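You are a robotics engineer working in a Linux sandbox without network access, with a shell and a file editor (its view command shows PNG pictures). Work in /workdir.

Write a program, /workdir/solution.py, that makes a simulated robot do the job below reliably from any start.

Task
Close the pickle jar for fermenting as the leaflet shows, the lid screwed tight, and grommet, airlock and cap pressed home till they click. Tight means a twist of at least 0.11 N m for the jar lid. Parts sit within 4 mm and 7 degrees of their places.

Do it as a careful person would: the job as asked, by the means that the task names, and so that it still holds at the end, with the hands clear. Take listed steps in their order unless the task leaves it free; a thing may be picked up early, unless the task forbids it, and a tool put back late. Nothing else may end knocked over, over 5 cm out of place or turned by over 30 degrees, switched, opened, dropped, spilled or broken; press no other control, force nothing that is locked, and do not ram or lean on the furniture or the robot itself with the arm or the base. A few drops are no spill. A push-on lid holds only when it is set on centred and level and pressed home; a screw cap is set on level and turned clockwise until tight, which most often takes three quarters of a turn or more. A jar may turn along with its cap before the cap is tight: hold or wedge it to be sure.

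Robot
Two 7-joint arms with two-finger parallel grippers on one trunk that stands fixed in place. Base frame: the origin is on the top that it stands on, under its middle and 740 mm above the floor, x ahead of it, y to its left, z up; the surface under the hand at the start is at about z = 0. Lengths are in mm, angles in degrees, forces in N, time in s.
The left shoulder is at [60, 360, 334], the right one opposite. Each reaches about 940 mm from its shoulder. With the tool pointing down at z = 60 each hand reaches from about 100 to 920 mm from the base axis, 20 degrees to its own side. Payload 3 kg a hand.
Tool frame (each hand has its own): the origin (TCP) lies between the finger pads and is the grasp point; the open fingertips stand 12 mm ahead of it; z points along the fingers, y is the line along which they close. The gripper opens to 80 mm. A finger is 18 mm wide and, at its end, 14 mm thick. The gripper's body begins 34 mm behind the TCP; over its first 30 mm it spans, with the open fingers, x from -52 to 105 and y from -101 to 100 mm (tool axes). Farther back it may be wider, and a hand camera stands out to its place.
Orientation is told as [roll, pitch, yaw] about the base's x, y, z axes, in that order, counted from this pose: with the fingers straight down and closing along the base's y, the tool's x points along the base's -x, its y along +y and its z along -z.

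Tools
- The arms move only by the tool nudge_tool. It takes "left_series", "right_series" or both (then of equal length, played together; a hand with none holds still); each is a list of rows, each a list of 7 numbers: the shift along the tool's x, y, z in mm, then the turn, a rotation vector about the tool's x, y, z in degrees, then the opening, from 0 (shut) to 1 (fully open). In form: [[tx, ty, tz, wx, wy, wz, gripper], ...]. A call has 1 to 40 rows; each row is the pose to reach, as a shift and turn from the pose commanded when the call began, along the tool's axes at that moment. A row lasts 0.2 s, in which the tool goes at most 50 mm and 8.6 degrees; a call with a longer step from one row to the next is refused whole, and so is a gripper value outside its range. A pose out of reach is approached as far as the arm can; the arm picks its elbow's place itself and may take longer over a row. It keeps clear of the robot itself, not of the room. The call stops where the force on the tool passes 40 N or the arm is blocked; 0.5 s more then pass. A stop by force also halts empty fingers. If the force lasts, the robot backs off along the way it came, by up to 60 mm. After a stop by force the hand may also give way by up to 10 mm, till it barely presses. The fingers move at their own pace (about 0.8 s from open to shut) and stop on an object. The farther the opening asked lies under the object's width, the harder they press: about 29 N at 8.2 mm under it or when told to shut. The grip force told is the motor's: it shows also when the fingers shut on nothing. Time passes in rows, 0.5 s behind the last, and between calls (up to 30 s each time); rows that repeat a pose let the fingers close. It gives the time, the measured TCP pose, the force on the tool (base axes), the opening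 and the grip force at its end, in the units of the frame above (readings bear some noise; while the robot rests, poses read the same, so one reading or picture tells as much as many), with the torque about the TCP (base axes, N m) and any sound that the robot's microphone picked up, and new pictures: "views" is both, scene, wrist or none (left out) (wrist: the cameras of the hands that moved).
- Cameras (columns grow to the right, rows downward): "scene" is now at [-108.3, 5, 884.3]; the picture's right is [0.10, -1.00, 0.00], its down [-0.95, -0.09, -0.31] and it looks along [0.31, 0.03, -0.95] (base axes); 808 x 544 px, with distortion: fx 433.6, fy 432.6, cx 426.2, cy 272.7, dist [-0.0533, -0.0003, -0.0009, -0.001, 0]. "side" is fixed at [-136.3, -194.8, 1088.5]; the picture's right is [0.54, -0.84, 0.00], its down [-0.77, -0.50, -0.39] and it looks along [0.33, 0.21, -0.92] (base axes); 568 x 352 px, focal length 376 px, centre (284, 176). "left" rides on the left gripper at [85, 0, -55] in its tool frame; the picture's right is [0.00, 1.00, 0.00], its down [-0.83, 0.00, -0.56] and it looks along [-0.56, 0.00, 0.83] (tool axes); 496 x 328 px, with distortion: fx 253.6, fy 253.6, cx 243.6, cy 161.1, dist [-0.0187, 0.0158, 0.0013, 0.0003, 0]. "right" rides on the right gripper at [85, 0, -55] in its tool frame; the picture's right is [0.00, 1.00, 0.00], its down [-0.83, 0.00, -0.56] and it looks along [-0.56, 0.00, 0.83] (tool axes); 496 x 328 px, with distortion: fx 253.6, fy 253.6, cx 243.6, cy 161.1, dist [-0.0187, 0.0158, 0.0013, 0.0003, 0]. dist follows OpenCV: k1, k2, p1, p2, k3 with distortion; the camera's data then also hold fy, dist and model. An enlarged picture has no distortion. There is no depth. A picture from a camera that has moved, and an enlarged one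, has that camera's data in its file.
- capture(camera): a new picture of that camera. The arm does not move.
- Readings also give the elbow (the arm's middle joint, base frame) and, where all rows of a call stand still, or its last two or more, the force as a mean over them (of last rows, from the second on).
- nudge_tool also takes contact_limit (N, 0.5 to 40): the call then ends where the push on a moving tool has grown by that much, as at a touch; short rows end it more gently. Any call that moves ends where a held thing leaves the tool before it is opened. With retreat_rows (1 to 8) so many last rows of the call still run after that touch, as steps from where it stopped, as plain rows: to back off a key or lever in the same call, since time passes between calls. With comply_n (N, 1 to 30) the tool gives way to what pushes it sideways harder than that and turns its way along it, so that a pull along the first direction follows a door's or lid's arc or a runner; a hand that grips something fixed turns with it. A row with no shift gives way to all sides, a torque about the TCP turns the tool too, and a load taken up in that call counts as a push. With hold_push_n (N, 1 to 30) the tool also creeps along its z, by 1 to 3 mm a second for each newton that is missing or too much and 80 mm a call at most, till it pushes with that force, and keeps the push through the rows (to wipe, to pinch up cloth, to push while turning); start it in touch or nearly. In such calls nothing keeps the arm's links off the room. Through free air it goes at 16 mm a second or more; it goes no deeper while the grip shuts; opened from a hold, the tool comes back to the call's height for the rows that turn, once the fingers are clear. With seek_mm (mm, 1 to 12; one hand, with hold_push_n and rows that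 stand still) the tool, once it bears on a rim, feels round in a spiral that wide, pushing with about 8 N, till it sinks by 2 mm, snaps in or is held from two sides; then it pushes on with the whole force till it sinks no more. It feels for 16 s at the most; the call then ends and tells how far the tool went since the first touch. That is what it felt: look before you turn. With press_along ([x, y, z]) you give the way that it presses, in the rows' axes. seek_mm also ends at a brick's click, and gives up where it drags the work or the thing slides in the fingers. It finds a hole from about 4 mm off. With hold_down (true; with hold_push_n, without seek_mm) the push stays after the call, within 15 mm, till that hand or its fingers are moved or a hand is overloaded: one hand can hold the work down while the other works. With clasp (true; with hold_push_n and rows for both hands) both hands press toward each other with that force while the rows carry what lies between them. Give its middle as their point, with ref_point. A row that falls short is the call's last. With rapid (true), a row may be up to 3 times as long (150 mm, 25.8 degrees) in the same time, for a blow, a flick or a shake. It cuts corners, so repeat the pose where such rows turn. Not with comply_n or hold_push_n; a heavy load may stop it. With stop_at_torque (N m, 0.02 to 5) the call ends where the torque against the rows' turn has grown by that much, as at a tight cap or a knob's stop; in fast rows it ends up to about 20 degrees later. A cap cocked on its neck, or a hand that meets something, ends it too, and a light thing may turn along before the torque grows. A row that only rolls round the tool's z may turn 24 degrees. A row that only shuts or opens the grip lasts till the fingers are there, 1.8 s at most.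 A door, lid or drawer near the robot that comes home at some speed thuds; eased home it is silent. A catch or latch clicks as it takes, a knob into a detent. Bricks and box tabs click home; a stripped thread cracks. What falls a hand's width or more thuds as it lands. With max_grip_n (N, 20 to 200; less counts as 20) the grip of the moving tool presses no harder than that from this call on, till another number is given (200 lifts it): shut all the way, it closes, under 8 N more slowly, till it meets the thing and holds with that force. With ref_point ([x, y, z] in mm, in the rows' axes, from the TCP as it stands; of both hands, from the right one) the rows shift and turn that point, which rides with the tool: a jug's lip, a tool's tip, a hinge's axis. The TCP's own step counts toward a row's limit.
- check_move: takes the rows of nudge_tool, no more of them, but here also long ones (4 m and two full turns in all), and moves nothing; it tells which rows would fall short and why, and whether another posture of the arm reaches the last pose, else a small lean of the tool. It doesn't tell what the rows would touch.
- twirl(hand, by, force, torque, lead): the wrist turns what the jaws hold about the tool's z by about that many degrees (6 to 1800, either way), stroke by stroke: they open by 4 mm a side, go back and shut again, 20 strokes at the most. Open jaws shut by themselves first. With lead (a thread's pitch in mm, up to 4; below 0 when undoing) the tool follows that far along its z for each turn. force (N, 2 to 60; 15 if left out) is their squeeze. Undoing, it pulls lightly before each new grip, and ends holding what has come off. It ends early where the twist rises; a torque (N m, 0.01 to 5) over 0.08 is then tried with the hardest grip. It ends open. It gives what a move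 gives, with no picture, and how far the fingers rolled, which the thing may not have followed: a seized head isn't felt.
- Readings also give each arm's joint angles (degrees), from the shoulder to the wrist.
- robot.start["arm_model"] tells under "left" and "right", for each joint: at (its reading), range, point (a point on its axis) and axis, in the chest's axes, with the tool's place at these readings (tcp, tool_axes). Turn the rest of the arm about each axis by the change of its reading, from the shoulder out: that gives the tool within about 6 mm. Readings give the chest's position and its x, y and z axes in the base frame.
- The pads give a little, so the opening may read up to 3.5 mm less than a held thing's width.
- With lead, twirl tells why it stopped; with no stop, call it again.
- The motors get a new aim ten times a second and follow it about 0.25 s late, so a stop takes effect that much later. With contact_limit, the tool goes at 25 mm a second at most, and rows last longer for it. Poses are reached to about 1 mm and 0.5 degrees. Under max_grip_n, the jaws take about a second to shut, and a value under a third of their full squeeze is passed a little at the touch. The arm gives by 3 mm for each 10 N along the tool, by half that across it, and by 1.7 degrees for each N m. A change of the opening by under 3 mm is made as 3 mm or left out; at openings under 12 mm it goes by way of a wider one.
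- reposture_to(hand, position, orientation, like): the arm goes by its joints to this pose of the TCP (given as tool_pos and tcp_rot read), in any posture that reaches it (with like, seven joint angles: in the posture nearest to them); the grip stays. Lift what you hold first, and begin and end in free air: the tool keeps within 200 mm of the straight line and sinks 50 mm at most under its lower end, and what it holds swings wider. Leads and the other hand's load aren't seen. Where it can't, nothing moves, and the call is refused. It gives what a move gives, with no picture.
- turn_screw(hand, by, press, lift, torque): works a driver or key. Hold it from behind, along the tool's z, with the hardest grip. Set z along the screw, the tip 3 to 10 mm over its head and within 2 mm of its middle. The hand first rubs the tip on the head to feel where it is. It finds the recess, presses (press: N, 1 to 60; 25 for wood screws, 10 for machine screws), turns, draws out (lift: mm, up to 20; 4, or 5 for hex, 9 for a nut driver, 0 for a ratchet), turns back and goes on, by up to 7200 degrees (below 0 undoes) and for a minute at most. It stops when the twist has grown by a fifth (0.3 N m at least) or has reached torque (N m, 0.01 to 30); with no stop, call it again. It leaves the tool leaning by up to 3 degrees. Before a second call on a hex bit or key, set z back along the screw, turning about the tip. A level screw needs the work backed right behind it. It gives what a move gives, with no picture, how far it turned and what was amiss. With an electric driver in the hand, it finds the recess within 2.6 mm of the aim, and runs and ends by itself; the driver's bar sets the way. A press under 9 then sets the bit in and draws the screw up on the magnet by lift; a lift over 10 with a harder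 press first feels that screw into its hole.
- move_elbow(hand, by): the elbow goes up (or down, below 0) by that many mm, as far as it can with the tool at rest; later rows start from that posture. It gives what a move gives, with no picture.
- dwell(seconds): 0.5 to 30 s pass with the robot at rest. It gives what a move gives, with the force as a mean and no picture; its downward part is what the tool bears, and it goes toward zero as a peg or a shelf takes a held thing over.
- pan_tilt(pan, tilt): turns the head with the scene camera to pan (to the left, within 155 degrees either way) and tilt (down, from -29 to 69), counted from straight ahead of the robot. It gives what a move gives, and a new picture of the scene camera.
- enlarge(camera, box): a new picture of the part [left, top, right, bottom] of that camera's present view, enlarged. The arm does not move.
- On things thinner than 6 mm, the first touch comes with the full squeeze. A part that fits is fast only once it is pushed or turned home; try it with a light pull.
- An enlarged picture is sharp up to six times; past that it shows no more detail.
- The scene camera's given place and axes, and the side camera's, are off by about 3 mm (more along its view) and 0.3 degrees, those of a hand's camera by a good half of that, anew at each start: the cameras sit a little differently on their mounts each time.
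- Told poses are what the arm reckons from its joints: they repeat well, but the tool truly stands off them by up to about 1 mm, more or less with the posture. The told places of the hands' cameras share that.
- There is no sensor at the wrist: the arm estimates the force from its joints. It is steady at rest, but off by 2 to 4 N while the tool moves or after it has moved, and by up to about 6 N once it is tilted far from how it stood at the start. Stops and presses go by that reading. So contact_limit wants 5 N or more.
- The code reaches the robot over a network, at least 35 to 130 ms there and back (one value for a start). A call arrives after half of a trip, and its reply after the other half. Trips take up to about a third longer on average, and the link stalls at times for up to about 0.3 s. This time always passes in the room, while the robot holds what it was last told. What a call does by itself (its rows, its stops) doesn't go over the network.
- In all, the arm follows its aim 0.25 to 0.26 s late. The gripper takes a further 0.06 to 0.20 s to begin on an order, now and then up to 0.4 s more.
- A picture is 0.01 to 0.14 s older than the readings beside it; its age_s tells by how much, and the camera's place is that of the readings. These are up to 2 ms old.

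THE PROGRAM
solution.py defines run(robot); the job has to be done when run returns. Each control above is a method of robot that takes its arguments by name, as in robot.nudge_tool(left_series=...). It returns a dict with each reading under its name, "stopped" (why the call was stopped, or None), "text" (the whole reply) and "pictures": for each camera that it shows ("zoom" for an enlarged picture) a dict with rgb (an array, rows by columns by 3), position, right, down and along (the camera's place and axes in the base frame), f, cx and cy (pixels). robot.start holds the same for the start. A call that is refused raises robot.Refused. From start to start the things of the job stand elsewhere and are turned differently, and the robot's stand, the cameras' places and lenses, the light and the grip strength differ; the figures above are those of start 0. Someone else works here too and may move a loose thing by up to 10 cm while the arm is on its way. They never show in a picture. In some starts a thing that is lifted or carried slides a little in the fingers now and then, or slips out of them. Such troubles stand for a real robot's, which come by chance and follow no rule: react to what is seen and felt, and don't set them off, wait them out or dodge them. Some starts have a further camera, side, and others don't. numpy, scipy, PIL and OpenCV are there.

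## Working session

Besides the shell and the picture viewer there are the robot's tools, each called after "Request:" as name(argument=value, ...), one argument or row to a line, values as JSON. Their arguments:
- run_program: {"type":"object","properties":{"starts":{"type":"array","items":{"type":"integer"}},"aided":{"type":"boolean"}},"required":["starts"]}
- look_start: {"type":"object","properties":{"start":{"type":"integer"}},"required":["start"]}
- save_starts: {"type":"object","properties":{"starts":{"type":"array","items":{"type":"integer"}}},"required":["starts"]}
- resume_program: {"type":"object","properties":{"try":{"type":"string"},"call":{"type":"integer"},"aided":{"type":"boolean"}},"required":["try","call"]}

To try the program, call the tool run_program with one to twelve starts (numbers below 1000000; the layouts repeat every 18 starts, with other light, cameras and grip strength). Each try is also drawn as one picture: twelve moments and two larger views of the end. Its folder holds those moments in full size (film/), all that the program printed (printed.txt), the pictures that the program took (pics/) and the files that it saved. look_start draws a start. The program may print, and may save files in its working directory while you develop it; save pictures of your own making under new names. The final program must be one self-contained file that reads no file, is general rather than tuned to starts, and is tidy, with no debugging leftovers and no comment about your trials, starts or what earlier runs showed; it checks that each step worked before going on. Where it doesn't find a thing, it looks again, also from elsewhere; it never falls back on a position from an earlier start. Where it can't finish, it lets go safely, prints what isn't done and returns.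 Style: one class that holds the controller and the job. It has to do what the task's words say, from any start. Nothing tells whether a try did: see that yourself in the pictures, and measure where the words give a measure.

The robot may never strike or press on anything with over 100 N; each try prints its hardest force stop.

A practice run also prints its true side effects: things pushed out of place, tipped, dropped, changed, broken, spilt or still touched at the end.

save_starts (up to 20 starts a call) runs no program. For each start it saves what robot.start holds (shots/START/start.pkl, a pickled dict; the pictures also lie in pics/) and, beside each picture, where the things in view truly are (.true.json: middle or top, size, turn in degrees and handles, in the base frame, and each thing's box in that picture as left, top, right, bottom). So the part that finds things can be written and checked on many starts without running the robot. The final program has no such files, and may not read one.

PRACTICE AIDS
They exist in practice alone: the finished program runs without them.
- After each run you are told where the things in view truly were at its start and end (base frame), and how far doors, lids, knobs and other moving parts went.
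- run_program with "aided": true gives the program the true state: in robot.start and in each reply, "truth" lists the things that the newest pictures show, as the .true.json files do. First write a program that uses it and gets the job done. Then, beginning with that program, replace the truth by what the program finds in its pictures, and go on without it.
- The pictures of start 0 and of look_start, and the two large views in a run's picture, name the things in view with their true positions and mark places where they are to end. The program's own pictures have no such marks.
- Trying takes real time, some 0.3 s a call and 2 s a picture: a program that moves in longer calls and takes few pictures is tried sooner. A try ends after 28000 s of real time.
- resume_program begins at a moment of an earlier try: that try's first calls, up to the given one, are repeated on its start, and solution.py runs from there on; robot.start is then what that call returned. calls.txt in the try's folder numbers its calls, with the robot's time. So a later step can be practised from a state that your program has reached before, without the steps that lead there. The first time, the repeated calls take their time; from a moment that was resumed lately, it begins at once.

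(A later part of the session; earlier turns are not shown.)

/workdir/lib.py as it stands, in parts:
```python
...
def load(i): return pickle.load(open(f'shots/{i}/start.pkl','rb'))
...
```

Request:
run_program(
  starts=[0,1,2,3,4,5,6,7,8,14,23,26],
)

```text
start 0: the program ran to its end; ended at 17 s after 12 calls; force stops 0; side effects: none; picture: runs/016_start0/film.png
truly, at the start (base frame, mm): pickle jar middle [163.0, -6.0, 85.0], turned -72.0 degrees; pickle press middle [198.0, 158.0, 20.0], turned -67.0 degrees; stoneware weight middle [103.0, -149.0, 15.0], turned -62.0 degrees; airlock bell middle [226.0, 256.0, 22.0], turned -84.0 degrees; jar lid middle [82.0, 215.0, 17.0], turned -102.0 degrees; rubber grommet middle [239.0, -144.0, 29.0], turned -74.0 degrees; airlock middle [256.0, -204.0, 49.0], turned -74.0 degrees; dust cap middle [-1.0, -196.0, 7.0], turned -63.0 degrees; leaflet middle [444.0, 295.0, 133.0], turned -97.0 degrees; parts block middle [248.0, -175.0, 14.0], turned -74.0 degrees
truly, at the end (base frame, mm): pickle jar middle [163.0, -6.0, 85.0], turned -72.0 degrees; pickle press middle [198.0, 158.0, 20.0], turned -67.0 degrees; stoneware weight middle [103.0, -149.0, 15.0], turned -62.0 degrees; airlock bell middle [226.0, 256.0, 22.0], turned -84.0 degrees; jar lid middle [82.0, 215.0, 17.0], turned -102.0 degrees; rubber grommet middle [239.0, -144.0, 29.0], turned -74.0 degrees; airlock middle [256.0, -204.0, 49.0], turned -74.0 degrees; dust cap middle [-1.0, -196.0, 7.0], turned -63.0 degrees; leaflet middle [444.0, 295.0, 133.0], turned -97.0 degrees
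   2.5 nudge r [443.9, -353.8, 400.2] [-0.1, 0.0, 0.0] F [0.4, -0.6, 0.1] Mz -0.07 w 80.0 0.1  
   5.6 repos l [384.3, 477.3, 762.9] [0.0, 0.2, 20.2] F [-0.2, -0.7, 0.5] Mz -0.1 w 80.0 0.1  
  10.3 repos r [269.6, -230.3, 467.4] [-0.1, 33.7, -0.1] F [0.9, -0.4, 0.9] Mz 0.08 w 80.0 0.0  
  12.6 nudge r [269.7, -230.1, 467.0] [-0.1, 34.3, -0.1] F [1.8, -1.4, 1.5] Mz 0.04 w 80.0 0.0  
  16.7 repos r [270.0, 229.9, 466.4] [0.0, 34.2, 0.2] F [-0.4, -1.4, 1.4] Mz -0.11 w 80.0 0.0

start 1: the program ran to its end; ended at 18 s after 13 calls; force stops 0; side effects: none; picture: runs/016_start1/film.png
truly, at the start (base frame, mm): pickle jar middle [165.0, 52.0, 85.0], turned -113.0 degrees; pickle press middle [211.0, 209.0, 20.0], turned -86.0 degrees; stoneware weight middle [129.0, -106.0, 15.0], turned -120.0 degrees; airlock bell middle [162.0, 293.0, 22.0], turned -100.0 degrees; jar lid middle [52.0, 213.0, 17.0], turned -62.0 degrees; rubber grommet middle [249.0, -158.0, 29.0], turned -97.0 degrees; airlock middle [241.0, -219.0, 49.0], turned -97.0 degrees; dust cap middle [57.0, -234.0, 7.0], turned -118.0 degrees; leaflet middle [421.0, 316.0, 133.0], turned -93.0 degrees; parts block middle [245.0, -190.0, 14.0], turned -97.0 degrees
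truly, at the end (base frame, mm): pickle jar middle [165.0, 52.0, 85.0], turned -113.0 degrees; pickle press middle [211.0, 209.0, 20.0], turned -86.0 degrees; stoneware weight middle [129.0, -106.0, 15.0], turned -120.0 degrees; airlock bell middle [162.0, 293.0, 22.0], turned -100.0 degrees; jar lid middle [52.0, 213.0, 17.0], turned -62.0 degrees; rubber grommet middle [249.0, -158.0, 29.0], turned -97.0 degrees; airlock middle [241.0, -219.0, 49.0], turned -97.0 degrees; dust cap middle [57.0, -234.0, 7.0], turned -118.0 degrees; leaflet middle [421.0, 316.0, 133.0], turned -93.0 degrees
   2.6 nudge r [505.2, -248.8, 400.9] [0.1, -0.1, 0.0] F [0.9, 0.5, -1.5] Mz -0.23 w 80.1 0.0  
   3.6 nudge l [616.1, 216.2, 400.9] [0.0, 0.0, 0.0] F [0.2, 0.1, 0.6] Mz 0.02 w 80.1 0.0  
   6.0 repos l [382.8, 477.2, 763.7] [-0.1, 0.0, 19.7] F [-1.1, -0.1, -0.1] Mz -0.03 w 80.1 0.2  
  11.2 repos r [269.4, -230.1, 466.5] [0.0, 34.0, -0.2] F [-0.9, -0.3, -1.9] Mz -0.12 w 80.1 0.0  
  13.8 nudge r [270.2, -230.1, 467.1] [0.0, 34.1, 0.4] F [-0.9, -0.8, -1.6] Mz -0.16 w 80.1 0.0  
  18.0 repos r [269.7, 229.9, 466.8] [-0.3, 33.9, -0.3] F [1.0, -1.4, -1.3] Mz -0.16 w 80.1 0.1

start 2: the program ran to its end; ended at 19 s after 13 calls; force stops 0; side effects: none; picture: runs/016_start2/film.png
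truly, at the start (base frame, mm): pickle jar middle [173.0, 55.0, 85.0], turned -116.0 degrees; pickle press middle [230.0, 177.0, 20.0], turned -90.0 degrees; stoneware weight middle [138.0, -184.0, 15.0], turned -95.0 degrees; airlock bell middle [166.0, 321.0, 22.0], turned -81.0 degrees; jar lid middle [24.0, 122.0, 17.0], turned -64.0 degrees; rubber grommet middle [342.0, -94.0, 29.0], turned -62.0 degrees; airlock middle [371.0, -149.0, 49.0], turned -62.0 degrees; dust cap middle [-5.0, -168.0, 7.0], turned -54.0 degrees; leaflet middle [432.0, 312.0, 133.0], turned -100.0 degrees
truly, at the end (base frame, mm): pickle jar middle [173.0, 55.0, 85.0], turned -116.0 degrees; pickle press middle [230.0, 177.0, 20.0], turned -90.0 degrees; stoneware weight middle [138.0, -184.0, 15.0], turned -95.0 degrees; airlock bell middle [166.0, 321.0, 22.0], turned -81.0 degrees; jar lid middle [24.0, 122.0, 17.0], turned -64.0 degrees; rubber grommet middle [342.0, -94.0, 29.0], turned -62.0 degrees; airlock middle [371.0, -149.0, 49.0], turned -62.0 degrees; dust cap middle [-5.0, -168.0, 7.0], turned -54.0 degrees; leaflet middle [432.0, 312.0, 133.0], turned -100.0 degrees
   3.2 nudge r [694.8, -360.3, 399.8] [0.0, 0.0, 0.0] F [-0.5, -0.7, -3.5] Mz -0.07 w 79.9 0.0  
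   4.8 nudge l [626.0, 191.7, 400.6] [0.0, -0.1, 0.0] F [-1.2, 0.8, -0.9] Mz -0.11 w 79.9 0.0  
   6.9 repos l [383.0, 478.0, 763.1] [0.0, -0.1, 20.2] F [0.0, -0.3, 0.4] Mz -0.03 w 79.9 0.0  
  11.7 repos r [269.8, -230.0, 467.1] [-0.3, 34.0, -0.2] F [-1.0, -1.8, -2.1] Mz -0.19 w 79.9 0.0  
  14.1 nudge r [270.0, -230.0, 467.0] [0.4, 34.0, 0.2] F [-1.6, -1.9, -2.2] Mz -0.18 w 79.9 0.1  
  18.3 repos r [269.8, 230.3, 466.6] [-0.1, 34.2, 0.2] F [-0.9, -2.8, -1.8] Mz -0.02 w 79.9 0.0

start 3: the program ran to its end; ended at 18 s after 13 calls; force stops 0; side effects: none; picture: runs/016_start3/film.png
truly, at the start (base frame, mm): pickle jar middle [140.0, 48.0, 85.0], turned -72.0 degrees; pickle press middle [248.0, 177.0, 20.0], turned -100.0 degrees; stoneware weight middle [185.0, -183.0, 15.0], turned -102.0 degrees; airlock bell middle [256.0, 333.0, 22.0], turned -62.0 degrees; jar lid middle [13.0, 197.0, 17.0], turned -108.0 degrees; rubber grommet middle [282.0, -107.0, 29.0], turned -67.0 degrees; airlock middle [307.0, -164.0, 49.0], turned -67.0 degrees; dust cap middle [58.0, -163.0, 7.0], turned -64.0 degrees; parts block middle [295.0, -137.0, 14.0], turned -67.0 degrees; leaflet middle [424.0, 283.0, 133.0], turned -92.0 degrees
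truly, at the end (base frame, mm): pickle jar middle [140.0, 48.0, 85.0], turned -72.0 degrees; pickle press middle [248.0, 177.0, 20.0], turned -100.0 degrees; stoneware weight middle [185.0, -183.0, 15.0], turned -102.0 degrees; airlock bell middle [256.0, 333.0, 22.0], turned -62.0 degrees; jar lid middle [13.0, 197.0, 17.0], turned -108.0 degrees; rubber grommet middle [282.0, -107.0, 29.0], turned -67.0 degrees; airlock middle [307.0, -164.0, 49.0], turned -67.0 degrees; dust cap middle [58.0, -163.0, 7.0], turned -64.0 degrees; leaflet middle [424.0, 283.0, 133.0], turned -92.0 degrees
   2.6 nudge r [498.5, -206.4, 400.2] [0.0, 0.0, -0.1] F [-0.8, -1.1, 0.8] Mz -0.05 w 80.0 0.0  
   3.4 nudge l [610.7, 146.0, 400.7] [0.0, 0.0, 0.0] F [-1.1, -0.9, -0.8] Mz -0.14 w 80.0 0.2  
   6.2 repos l [383.6, 476.8, 763.4] [-0.1, -0.1, 20.2] F [0.4, 0.1, -0.5] Mz -0.1 w 80.0 0.0  
  10.8 repos r [270.1, -230.1, 466.9] [0.1, 34.0, 0.0] F [-0.6, -1.4, 0.9] Mz 0.13 w 80.0 0.0  
  13.1 nudge r [269.3, -229.3, 466.9] [0.1, 34.0, 0.0] F [0.1, -1.4, 0.9] Mz 0.14 w 80.0 0.0  
  17.5 repos r [270.0, 230.3, 466.9] [0.1, 34.2, -0.1] F [-0.7, -2.5, 0.5] Mz 0.08 w 80.0 0.1

start 4: the program ran to its end; ended at 19 s after 13 calls; force stops 0; side effects: none; picture: runs/016_start4/film.png
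truly, at the start (base frame, mm): pickle jar middle [190.0, -10.0, 85.0], turned -107.0 degrees; pickle press middle [307.0, 155.0, 20.0], turned -114.0 degrees; stoneware weight middle [140.0, -182.0, 15.0], turned -111.0 degrees; airlock bell middle [44.0, 239.0, 22.0], turned -106.0 degrees; jar lid middle [75.0, 144.0, 17.0], turned -110.0 degrees; rubber grommet middle [268.0, -192.0, 29.0], turned -94.0 degrees; airlock middle [263.0, -254.0, 49.0], turned -94.0 degrees; dust cap middle [152.0, -273.0, 7.0], turned -68.0 degrees; parts block middle [265.0, -224.0, 14.0], turned -94.0 degrees; leaflet middle [514.0, 272.0, 133.0], turned -90.0 degrees
truly, at the end (base frame, mm): pickle jar middle [190.0, -10.0, 85.0], turned -107.0 degrees; pickle press middle [307.0, 155.0, 20.0], turned -114.0 degrees; stoneware weight middle [140.0, -182.0, 15.0], turned -111.0 degrees; airlock bell middle [44.0, 239.0, 22.0], turned -106.0 degrees; jar lid middle [75.0, 144.0, 17.0], turned -110.0 degrees; rubber grommet middle [268.0, -192.0, 29.0], turned -94.0 degrees; airlock middle [263.0, -254.0, 49.0], turned -94.0 degrees; dust cap middle [152.0, -273.0, 7.0], turned -68.0 degrees
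   2.7 nudge r [440.6, -372.1, 400.1] [-0.1, 0.1, 0.0] F [0.4, 0.5, 0.4] Mz 0.05 w 80.0 0.0  
   3.7 nudge l [604.3, -19.6, 399.9] [0.0, 0.1, 0.0] F [0.2, 0.6, -0.2] Mz -0.13 w 80.0 0.1  
   6.7 repos l [384.4, 477.1, 763.6] [0.2, -0.1, 19.8] F [-1.3, 0.6, 0.2] Mz 0.04 w 80.0 0.2  
  11.8 repos r [269.4, -230.1, 467.3] [0.1, 34.2, 0.0] F [-0.7, 0.4, 1.4] Mz -0.03 w 80.0 0.1  
  14.3 nudge r [270.2, -229.9, 466.8] [0.2, 33.8, 0.1] F [-0.7, 0.1, 1.2] Mz -0.09 w 80.0 0.1  
  18.5 repos r [269.6, 230.1, 466.1] [-0.1, 34.1, 0.2] F [-0.6, 0.3, 1.3] Mz 0.05 w 80.0 0.1

start 5: the program ran to its end; ended at 17 s after 12 calls; force stops 0; side effects: none; picture: runs/016_start5/film.png
truly, at the start (base frame, mm): pickle jar middle [114.0, -169.0, 85.0], turned 63.0 degrees; pickle press middle [-45.0, -179.0, 20.0], turned 100.0 degrees; stoneware weight middle [235.0, -16.0, 15.0], turned 90.0 degrees; airlock bell middle [176.0, -425.0, 22.0], turned 96.0 degrees; jar lid middle [286.0, -315.0, 17.0], turned 96.0 degrees; rubber grommet middle [121.0, 104.0, 29.0], turned 119.0 degrees; airlock middle [91.0, 158.0, 49.0], turned 119.0 degrees; dust cap middle [213.0, 127.0, 7.0], turned 85.0 degrees
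truly, at the end (base frame, mm): pickle jar middle [114.0, -169.0, 85.0], turned 63.0 degrees; pickle press middle [-45.0, -179.0, 20.0], turned 100.0 degrees; stoneware weight middle [235.0, -16.0, 15.0], turned 90.0 degrees; airlock bell middle [176.0, -425.0, 22.0], turned 96.0 degrees; jar lid middle [286.0, -315.0, 17.0], turned 96.0 degrees; rubber grommet middle [121.0, 104.0, 29.0], turned 119.0 degrees; airlock middle [91.0, 158.0, 49.0], turned 119.0 degrees; dust cap middle [213.0, 127.0, 7.0], turned 85.0 degrees
   3.1 nudge l [534.6, -48.5, 400.2] [0.0, -0.1, 0.1] F [-0.2, 0.8, -1.6] Mz -0.09 w 79.9 0.1  
   5.4 repos l [382.8, 477.7, 763.0] [-0.2, -0.2, 19.9] F [-0.5, -1.5, -0.2] Mz 0.05 w 79.9 0.0  
  10.2 repos r [270.1, -229.5, 467.1] [-0.2, 33.9, 0.1] F [0.6, -1.1, -0.3] Mz -0.14 w 79.9 0.1  
  12.8 nudge r [269.3, -230.0, 466.9] [0.3, 34.2, -0.1] F [0.5, -0.9, 0.2] Mz -0.14 w 79.9 0.0  
  17.0 repos r [269.1, 230.0, 467.2] [-0.1, 33.9, -0.1] F [0.6, 0.2, 0.1] Mz -0.1 w 79.9 0.0

start 6: the program ran to its end; ended at 18 s after 13 calls; force stops 0; side effects: none; picture: runs/016_start6/film.png
truly, at the start (base frame, mm): pickle jar middle [196.0, 41.0, 85.0], turned -111.0 degrees; pickle press middle [138.0, 211.0, 20.0], turned -122.0 degrees; stoneware weight middle [68.0, -139.0, 15.0], turned -80.0 degrees; airlock bell middle [292.0, 226.0, 22.0], turned -107.0 degrees; jar lid middle [8.0, 204.0, 17.0], turned -87.0 degrees; rubber grommet middle [217.0, -109.0, 29.0], turned -76.0 degrees; airlock middle [232.0, -169.0, 49.0], turned -76.0 degrees; dust cap middle [101.0, -222.0, 7.0], turned -89.0 degrees; leaflet middle [491.0, 339.0, 133.0], turned -99.0 degrees
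truly, at the end (base frame, mm): pickle jar middle [196.0, 41.0, 85.0], turned -111.0 degrees; pickle press middle [138.0, 211.0, 20.0], turned -122.0 degrees; stoneware weight middle [68.0, -139.0, 15.0], turned -80.0 degrees; airlock bell middle [292.0, 226.0, 22.0], turned -107.0 degrees; jar lid middle [8.0, 204.0, 17.0], turned -87.0 degrees; rubber grommet middle [217.0, -109.0, 29.0], turned -76.0 degrees; airlock middle [232.0, -169.0, 49.0], turned -76.0 degrees; dust cap middle [101.0, -222.0, 7.0], turned -89.0 degrees
   2.3 nudge r [630.1, -276.8, 400.5] [0.0, 0.0, 0.0] F [-0.8, -0.3, -1.1] Mz -0.18 w 80.0 0.0  
   3.4 nudge l [529.8, 212.0, 399.9] [0.0, -0.1, 0.0] F [-0.2, -0.4, -0.6] Mz -0.09 w 80.0 0.1  
   5.9 repos l [383.0, 478.6, 763.3] [-0.1, 0.0, 20.1] F [0.9, -0.6, -0.3] Mz -0.07 w 80.0 0.1  
  10.6 repos r [269.5, -230.5, 467.3] [-0.1, 33.9, 0.0] F [1.9, -1.3, -1.4] Mz 0.02 w 80.0 0.1  
  13.3 nudge r [270.2, -229.3, 467.2] [-0.1, 34.0, 0.1] F [2.4, -0.9, -1.3] Mz -0.05 w 80.0 0.0  
  17.5 repos r [270.0, 230.3, 466.6] [0.1, 34.3, 0.1] F [1.1, -1.7, -1.9] Mz 0.01 w 80.0 0.1

start 7: the program ran to its end; ended at 18 s after 13 calls; force stops 0; side effects: none; picture: runs/016_start7/film.png
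truly, at the start (base frame, mm): pickle jar middle [229.0, 28.0, 85.0], turned -102.0 degrees; pickle press middle [224.0, 167.0, 20.0], turned -89.0 degrees; stoneware weight middle [145.0, -97.0, 15.0], turned -79.0 degrees; airlock bell middle [138.0, 247.0, 22.0], turned -92.0 degrees; jar lid middle [53.0, 183.0, 17.0], turned -107.0 degrees; rubber grommet middle [282.0, -114.0, 29.0], turned -106.0 degrees; airlock middle [265.0, -174.0, 49.0], turned -106.0 degrees; dust cap middle [-10.0, -231.0, 7.0], turned -59.0 degrees; leaflet middle [422.0, 408.0, 133.0], turned -96.0 degrees
truly, at the end (base frame, mm): pickle jar middle [229.0, 28.0, 85.0], turned -102.0 degrees; pickle press middle [224.0, 167.0, 20.0], turned -89.0 degrees; stoneware weight middle [145.0, -97.0, 15.0], turned -79.0 degrees; airlock bell middle [138.0, 247.0, 22.0], turned -92.0 degrees; jar lid middle [53.0, 183.0, 17.0], turned -107.0 degrees; rubber grommet middle [282.0, -114.0, 29.0], turned -106.0 degrees; airlock middle [265.0, -174.0, 49.0], turned -106.0 degrees; dust cap middle [-10.0, -231.0, 7.0], turned -59.0 degrees; leaflet middle [422.0, 408.0, 133.0], turned -96.0 degrees
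   2.6 nudge r [603.1, -219.0, 400.5] [0.0, -0.1, 0.0] F [0.1, -0.1, 1.6] Mz -0.05 w 80.0 0.0  
   3.8 nudge l [640.0, 265.7, 400.2] [0.0, 0.1, 0.0] F [0.0, -1.1, -0.3] Mz -0.08 w 80.0 0.0  
   6.1 repos l [382.9, 477.3, 762.8] [0.1, -0.1, 20.0] F [1.0, -1.1, 2.0] Mz -0.02 w 80.0 0.1  
  10.7 repos r [269.3, -230.2, 467.2] [0.0, 33.8, 0.0] F [0.6, -0.3, 2.2] Mz 0.02 w 80.0 0.0  
  13.1 nudge r [269.5, -230.0, 467.1] [0.0, 33.9, 0.1] F [0.7, -0.3, 2.2] Mz 0.02 w 80.0 0.0  
  17.3 repos r [269.4, 229.7, 466.8] [0.0, 33.9, -0.3] F [-0.9, -1.0, 2.4] Mz 0.0 w 80.0 0.0

start 8: the program ran to its end; ended at 18 s after 12 calls; force stops 0; side effects: none; picture: runs/016_start8/film.png
truly, at the start (base frame, mm): pickle jar middle [404.0, 225.0, 85.0], turned 100.0 degrees; pickle press middle [382.0, 39.0, 20.0], turned 88.0 degrees; stoneware weight middle [401.0, 432.0, 15.0], turned 60.0 degrees; airlock bell middle [452.0, -109.0, 22.0], turned 61.0 degrees; jar lid middle [515.0, 97.0, 17.0], turned 85.0 degrees; rubber grommet middle [264.0, 328.0, 29.0], turned 111.0 degrees; airlock middle [242.0, 386.0, 49.0], turned 111.0 degrees; dust cap middle [342.0, 568.0, 7.0], turned 58.0 degrees; parts block middle [252.0, 358.0, 14.0], turned 111.0 degrees
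truly, at the end (base frame, mm): pickle jar middle [404.0, 225.0, 85.0], turned 100.0 degrees; pickle press middle [382.0, 39.0, 20.0], turned 88.0 degrees; stoneware weight middle [401.0, 432.0, 15.0], turned 60.0 degrees; airlock bell middle [452.0, -109.0, 22.0], turned 61.0 degrees; jar lid middle [515.0, 97.0, 17.0], turned 85.0 degrees; rubber grommet middle [264.0, 328.0, 29.0], turned 111.0 degrees; airlock middle [242.0, 386.0, 49.0], turned 111.0 degrees; dust cap middle [342.0, 568.0, 7.0], turned 58.0 degrees
   2.7 nudge l [374.6, 453.5, 400.3] [0.0, 0.0, 0.0] F [2.7, -0.6, -0.5] Mz 0.03 w 79.9 0.1  
   5.9 repos l [383.2, 477.4, 763.0] [0.0, -0.3, 20.0] F [1.5, 0.2, -0.2] Mz -0.07 w 79.9 0.0  
  10.8 repos r [269.6, -230.0, 467.3] [0.1, 33.9, 0.1] F [1.7, -1.8, -0.7] Mz -0.2 w 79.9 0.1  
  13.4 nudge r [269.7, -229.9, 465.9] [0.1, 33.9, 0.1] F [1.1, -1.9, -0.6] Mz -0.09 w 79.9 0.0  
  17.6 repos r [269.2, 229.8, 466.5] [0.0, 34.0, 0.2] F [-0.1, -1.1, 0.9] Mz -0.05 w 79.9 0.0

start 14: the program ran to its end; ended at 19 s after 13 calls; force stops 0; side effects: none; picture: runs/016_start14/film.png
truly, at the start (base frame, mm): pickle jar middle [162.0, 33.0, 85.0], turned -85.0 degrees; pickle press middle [163.0, 199.0, 20.0], turned -97.0 degrees; stoneware weight middle [42.0, -109.0, 15.0], turned -121.0 degrees; airlock bell middle [237.0, 248.0, 22.0], turned -126.0 degrees; jar lid middle [12.0, 223.0, 17.0], turned -87.0 degrees; rubber grommet middle [204.0, -136.0, 29.0], turned -81.0 degrees; airlock middle [214.0, -198.0, 49.0], turned -81.0 degrees; dust cap middle [95.0, -209.0, 7.0], turned -107.0 degrees; leaflet middle [399.0, 167.0, 133.0], turned -97.0 degrees
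truly, at the end (base frame, mm): pickle jar middle [162.0, 33.0, 85.0], turned -85.0 degrees; pickle press middle [163.0, 199.0, 20.0], turned -97.0 degrees; stoneware weight middle [42.0, -109.0, 15.0], turned -121.0 degrees; airlock bell middle [237.0, 248.0, 22.0], turned -126.0 degrees; jar lid middle [12.0, 223.0, 17.0], turned -87.0 degrees; rubber grommet middle [204.0, -136.0, 29.0], turned -81.0 degrees; airlock middle [214.0, -198.0, 49.0], turned -81.0 degrees; dust cap middle [95.0, -209.0, 7.0], turned -107.0 degrees; leaflet middle [399.0, 167.0, 133.0], turned -97.0 degrees
   2.4 nudge r [592.1, -218.2, 400.0] [0.0, 0.0, 0.0] F [-0.5, 0.5, -1.5] Mz -0.14 w 80.1 0.1  
   3.4 nudge l [505.6, 156.1, 399.8] [0.0, 0.0, 0.0] F [-0.6, -0.8, -0.6] Mz -0.07 w 80.1 0.0  
   5.9 repos l [383.1, 477.6, 763.0] [-0.2, -0.3, 19.8] F [0.3, -1.0, -0.1] Mz 0.17 w 80.1 0.1  
  11.1 repos r [269.6, -230.4, 466.8] [-0.1, 34.1, 0.1] F [1.2, 1.1, -1.8] Mz -0.06 w 80.1 0.1  
  13.7 nudge r [269.5, -230.3, 466.7] [0.1, 33.7, -0.2] F [1.6, 0.6, -1.6] Mz -0.18 w 80.1 0.1  
  17.9 repos r [269.5, 230.3, 466.2] [-0.1, 33.8, -0.1] F [0.9, -0.2, -0.4] Mz -0.09 w 80.1 0.1

start 23: the program ran to its end; ended at 19 s after 12 calls; force stops 0; side effects: none; picture: runs/016_start23/film.png
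truly, at the start (base frame, mm): pickle jar middle [114.0, -169.0, 85.0], turned 63.0 degrees; pickle press middle [-45.0, -179.0, 20.0], turned 100.0 degrees; stoneware weight middle [235.0, -16.0, 15.0], turned 90.0 degrees; airlock bell middle [176.0, -425.0, 22.0], turned 96.0 degrees; jar lid middle [286.0, -315.0, 17.0], turned 96.0 degrees; rubber grommet middle [121.0, 104.0, 29.0], turned 119.0 degrees; airlock middle [91.0, 158.0, 49.0], turned 119.0 degrees; dust cap middle [213.0, 127.0, 7.0], turned 85.0 degrees
truly, at the end (base frame, mm): pickle jar middle [114.0, -169.0, 85.0], turned 63.0 degrees; pickle press middle [-45.0, -179.0, 20.0], turned 100.0 degrees; stoneware weight middle [235.0, -16.0, 15.0], turned 90.0 degrees; airlock bell middle [176.0, -425.0, 22.0], turned 96.0 degrees; jar lid middle [286.0, -315.0, 17.0], turned 96.0 degrees; rubber grommet middle [121.0, 104.0, 29.0], turned 119.0 degrees; airlock middle [91.0, 158.0, 49.0], turned 119.0 degrees; dust cap middle [213.0, 127.0, 7.0], turned 85.0 degrees
   3.0 nudge l [557.9, -3.1, 399.8] [0.0, 0.0, 0.0] F [0.2, -2.0, 1.2] Mz 0.02 w 80.2 0.0  
   6.0 repos l [384.4, 477.4, 762.2] [0.0, 0.2, 19.7] F [1.9, -0.6, 0.8] Mz 0.07 w 80.2 0.1  
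  11.8 repos r [269.0, -229.9, 466.7] [-0.2, 34.2, -0.1] F [-0.8, 1.6, -0.4] Mz 0.04 w 80.2 0.0  
  14.2 nudge r [270.3, -229.9, 466.4] [0.1, 33.8, 0.2] F [-0.9, 0.8, -0.3] Mz 0.0 w 80.2 0.1  
  18.3 repos r [270.4, 229.8, 466.9] [-0.1, 34.2, 0.0] F [-0.4, 1.0, 0.1] Mz 0.16 w 80.2 0.0

start 26: the program ran to its end; ended at 18 s after 13 calls; force stops 0; side effects: none; picture: runs/016_start26/film.png
truly, at the start (base frame, mm): pickle jar middle [404.0, 225.0, 85.0], turned 100.0 degrees; pickle press middle [382.0, 39.0, 20.0], turned 88.0 degrees; stoneware weight middle [401.0, 432.0, 15.0], turned 60.0 degrees; airlock bell middle [452.0, -109.0, 22.0], turned 61.0 degrees; jar lid middle [515.0, 97.0, 17.0], turned 85.0 degrees; rubber grommet middle [264.0, 328.0, 29.0], turned 111.0 degrees; airlock middle [242.0, 386.0, 49.0], turned 111.0 degrees; dust cap middle [342.0, 568.0, 7.0], turned 58.0 degrees; parts block middle [252.0, 358.0, 14.0], turned 111.0 degrees
truly, at the end (base frame, mm): pickle jar middle [404.0, 225.0, 85.0], turned 100.0 degrees; pickle press middle [382.0, 39.0, 20.0], turned 88.0 degrees; stoneware weight middle [401.0, 432.0, 15.0], turned 60.0 degrees; airlock bell middle [452.0, -109.0, 22.0], turned 61.0 degrees; jar lid middle [515.0, 97.0, 17.0], turned 85.0 degrees; rubber grommet middle [264.0, 328.0, 29.0], turned 111.0 degrees; airlock middle [242.0, 386.0, 49.0], turned 111.0 degrees; dust cap middle [342.0, 568.0, 7.0], turned 58.0 degrees
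   2.5 nudge r [551.2, 96.2, 399.7] [0.1, 0.2, 0.1] F [-0.3, 0.0, 0.5] Mz -0.32 w 80.0 0.0  
   3.3 nudge l [428.2, 516.9, 400.0] [0.0, 0.0, 0.0] F [-2.3, -1.4, 0.1] Mz -0.11 w 80.0 0.0  
   6.2 repos l [383.4, 478.1, 763.2] [-0.2, -0.1, 20.0] F [-0.7, -1.2, -1.1] Mz -0.06 w 80.0 0.1  
  11.0 repos r [270.0, -230.3, 466.9] [-0.2, 34.0, -0.2] F [-0.6, 1.9, 1.0] Mz -0.01 w 80.0 0.0  
  13.4 nudge r [270.0, -230.2, 467.0] [-0.2, 34.0, -0.1] F [-0.5, 2.0, 0.9] Mz 0.0 w 80.0 0.1  
  17.6 repos r [269.4, 229.8, 466.9] [0.1, 34.2, 0.1] F [-0.8, 1.4, 0.9] Mz -0.12 w 80.0 0.1
```

```bash
cd /workdir
ls src runs | tr '\n' ' '; python3 - <<'E'
import pickle,cv2,numpy as np
ims=[]
for i in (0,2,4,5,8,14):
    V=pickle.load(open(f'runs/016_start{i}/views.pkl','rb'))
    for k in (0,2):
        im=V[k][1]['rgb'][...,::-1].copy(); cv2.putText(im,str(i),(3,14),0,.5,(0,0,255),1); ims.append(im)
cv2.imwrite('v/a.png',np.vstack([np.hstack(ims[k:k+4]) for k in range(0,12,4)]))
E
```

```text
runs: 002_start0 003_start5 004_start0 005_start8 006_start0 007_start0 008_start17 009_start17 010_start17 011_start0 011_start3 012_start2 012_start4 013_start15 013_start4 016_start0 016_start1 016_start14 016_start2 016_start23 016_start26 016_start3 016_start4 016_start5 016_start6 016_start7 016_start8  src: a_head.py b_init.py c_kin.py d_move.py e_vision.py f_shapes.py g_survey.py 
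```

```bash
cd /workdir && wc -l src/*.py && cat src/a_head.py src/b_init.py
```

```text
   66 src/a_head.py
   30 src/b_init.py
  176 src/c_kin.py
  112 src/d_move.py
   86 src/e_vision.py
   93 src/f_shapes.py
   32 src/g_survey.py
  595 total
"""Closes a pickle jar for fermenting: press, weight, lid, grommet, airlock, bell and cap."""
import cv2
import numpy as np
from scipy.ndimage import map_coordinates
from scipy.spatial.transform import Rotation

HANDS = ("left", "right")
UP = np.array([0.0, 0.0, 1.0])
TOOL_DOWN = np.diag([-1.0, 1.0, -1.0])
MIRROR = {"right": np.array([1.0, 1.0, 1.0]), "left": np.array([1.0, -1.0, 1.0])}

# The right arm's links (offset, length, twist); the left arm is its mirror image.
LINKS = [(0, 0, 0), (0, 0, -90), (0, 316, 90), (82.5, 0, 90), (-82.5, 384, -90), (0, 0, 90), (88, 0, 90)]
JOINT_SIGN = np.array([1, 1, 1, -1, 1, -1, 1])
JOINT_ZERO = np.array([0, 0, 0, 0, 0, 180, 0])
WRIST_TO_TCP = 207.0

# The arm's bulk as capsules: frame (0 base, 1 to 7 links, 8 tool), two ends, radius.
ARM_BULK = [
    (0, (0, 0, -303), (0, 0, -223), 72), (0, (-85, 0, -278), (0, 0, -263), 65),
    (0, (-120, -60, -323), (20, -40, -323), 35), (0, (-120, 60, -323), (20, 40, -323), 35),
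    (1, (0, 0, -190), (0, 0, -130), 58), (1, (0, 0, -130), (0, -65, -10), 56), (1, (0, -75, 0), (0, 0, 0), 58),
    (2, (0, 0, 0), (0, 0, 75), 58), (2, (0, -10, 65), (0, -130, 0), 56), (2, (0, -130, 0), (0, -190, 0), 57),
    (3, (0, 0, -120), (0, 0, -70), 57), (3, (0, 0, -70), (82, 55, 0), 54), (3, (82, 0, 0), (82, 60, 0), 54),
    (4, (0, 0, 0), (0, 0, 60), 54), (4, (0, 0, 55), (-82, 70, 0), 54), (4, (-82, 70, 0), (-82, 120, 0), 57),
    (5, (0, 0, -260), (0, 0, -215), 57), (5, (0, 20, -210), (0, 75, -140), 38),
    (5, (0, 75, -140), (0, 95, -30), 34), (5, (0, 20, 0), (0, 82, 0), 50),
    (6, (0, 0, -10), (0, 0, 15), 48), (6, (0, 0, 10), (88, 0, 0), 46), (6, (88, 40, 0), (88, -25, 0), 47),
    (7, (0, 0, 55), (0, 0, 85), 45),
    (8, (0, -75, -85), (0, 75, -85), 30), (8, (0, -80, -58), (0, 80, -58), 24),
    (8, (30, 0, -100), (90, 0, -68), 13), (8, (102, -8, -68), (102, 8, -68), 7), (8, (95, -8, -55), (95, 8, -55), 7),
    (8, (82, -8, -63), (82, 8, -63), 7), (8, (-45, -9, -49), (-45, 9, -49), 7), (8, (-31, -7, -45), (-31, 7, -45), 10),
    (8, (-33, -4, -63), (-33, 4, -63), 13),
]
FOOT_KEEP_OUT = (105.0, 190.0)
KEEP_OUT = (10, 14, 22, 20, 20, 20, 20, 20, 20)
MAST_BULK = [((0, 0, 0), (0, 0, 40), 48), ((30, 0, 95), (-90, 0, 95), 30), ((0, 0, 100), (-160, 0, 880), 22),
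             ((-160, 0, 890), (-115, 0, 890), 70)]
PARKED = (-12.0, 0.0, 62.0, 0.0, 130.0, 0.0)
PARK_HEADINGS = (20.0, 50.0, 80.0, 110.0)
FULL_OPENING = 80.0
AMPLE = 25.0
LIFT = 26.0
TRAVEL_HEIGHT = 400.0
REAR_LIMIT = -190.0

# Edges of a finger's pad in the tool's frame, y counted from the pad's face.
FINGER_EDGES = [((10.2, 8.5, -6), (10.2, 8.5, 8)), ((9.5, 7.2, -6.9), (-6.5, 7.2, -6.9))]
PIXEL_MIDDLE = 0.5
FAINT_EDGE = 0.12

FINGER_BOXES = [((-10, -1, -8), (11, 15, 11)), ((-11, 6, -40), (12, 45, -8))]
# Each thing as a stack of cylinders (radius, from, to) and the further circles (radius, height) that show on it.
SHAPES = {
    "jar": ([(49, 0, 12), (46.8, 12, 136), (40.75, 150, 170)],
            [(37.25, 170), (42, 163.5), (42.2, 160.5), (43.25, 121), (8.9, 121)]),
    "press": ([(34.9, 0.8, 3.3), (6.3, 3.3, 39.4)], []),
    "weight": ([(32.6, 1.3, 13.6), (13, 13.6, 28.4)], [(7.3, 29.1)]),
    "lid": ([(45.1, 1.6, 16.3), (20.8, 16.3, 34.3)], [(7.3, 34.8)]),
    "grommet": ([(6.6, 0.4, 9), (11.4, 9, 18.4)], [(5.5, 18)]),
    "airlock": ([(3.7, 1.5, 32.4), (16, 32.4, 82)], [(14, 81.8)]),
    "bell": ([(10.8, 3.3, 42.8)], []),
    "cap": ([(18.7, 0, 13)], []),
}
LEAFLET = (420.0, 193.0, 265.0)
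WOOD, WOOD_SPREAD = (0.24, -0.42), (0.2, 0.28)


class Trouble(Exception):
    """A step that did not work; the message says why."""


class PickleJarRobot:
    """The controller of both arms and the job."""

    def __init__(self, robot):
        self.robot = robot
        self.reading = robot.start
        model = robot.start["arm_model"]["right"]
        self.shoulder = np.add(robot.start["chest position"], model["point"][0])
        self.joint_range = np.array(model["range"])
        rows = [(frame, self.beads(start, end, radius)) for frame, start, end, radius in ARM_BULK]
        self.balls = np.vstack([balls for _, balls in rows])
        self.ball_frame = np.concatenate([[frame] * len(balls) for frame, balls in rows])
        self.mast = np.vstack([self.beads(*capsule) for capsule in MAST_BULK])
        self.parked = dict.fromkeys(HANDS)
        self.opening = dict.fromkeys(HANDS, FULL_OPENING)
        self.way_back = {hand: [] for hand in HANDS}
        self.sounds = []
        self.things = {}
        self.leaflet = None
        self.mounts = {}

    @staticmethod
    def other(hand):
        return HANDS[1 - HANDS.index(hand)]
```

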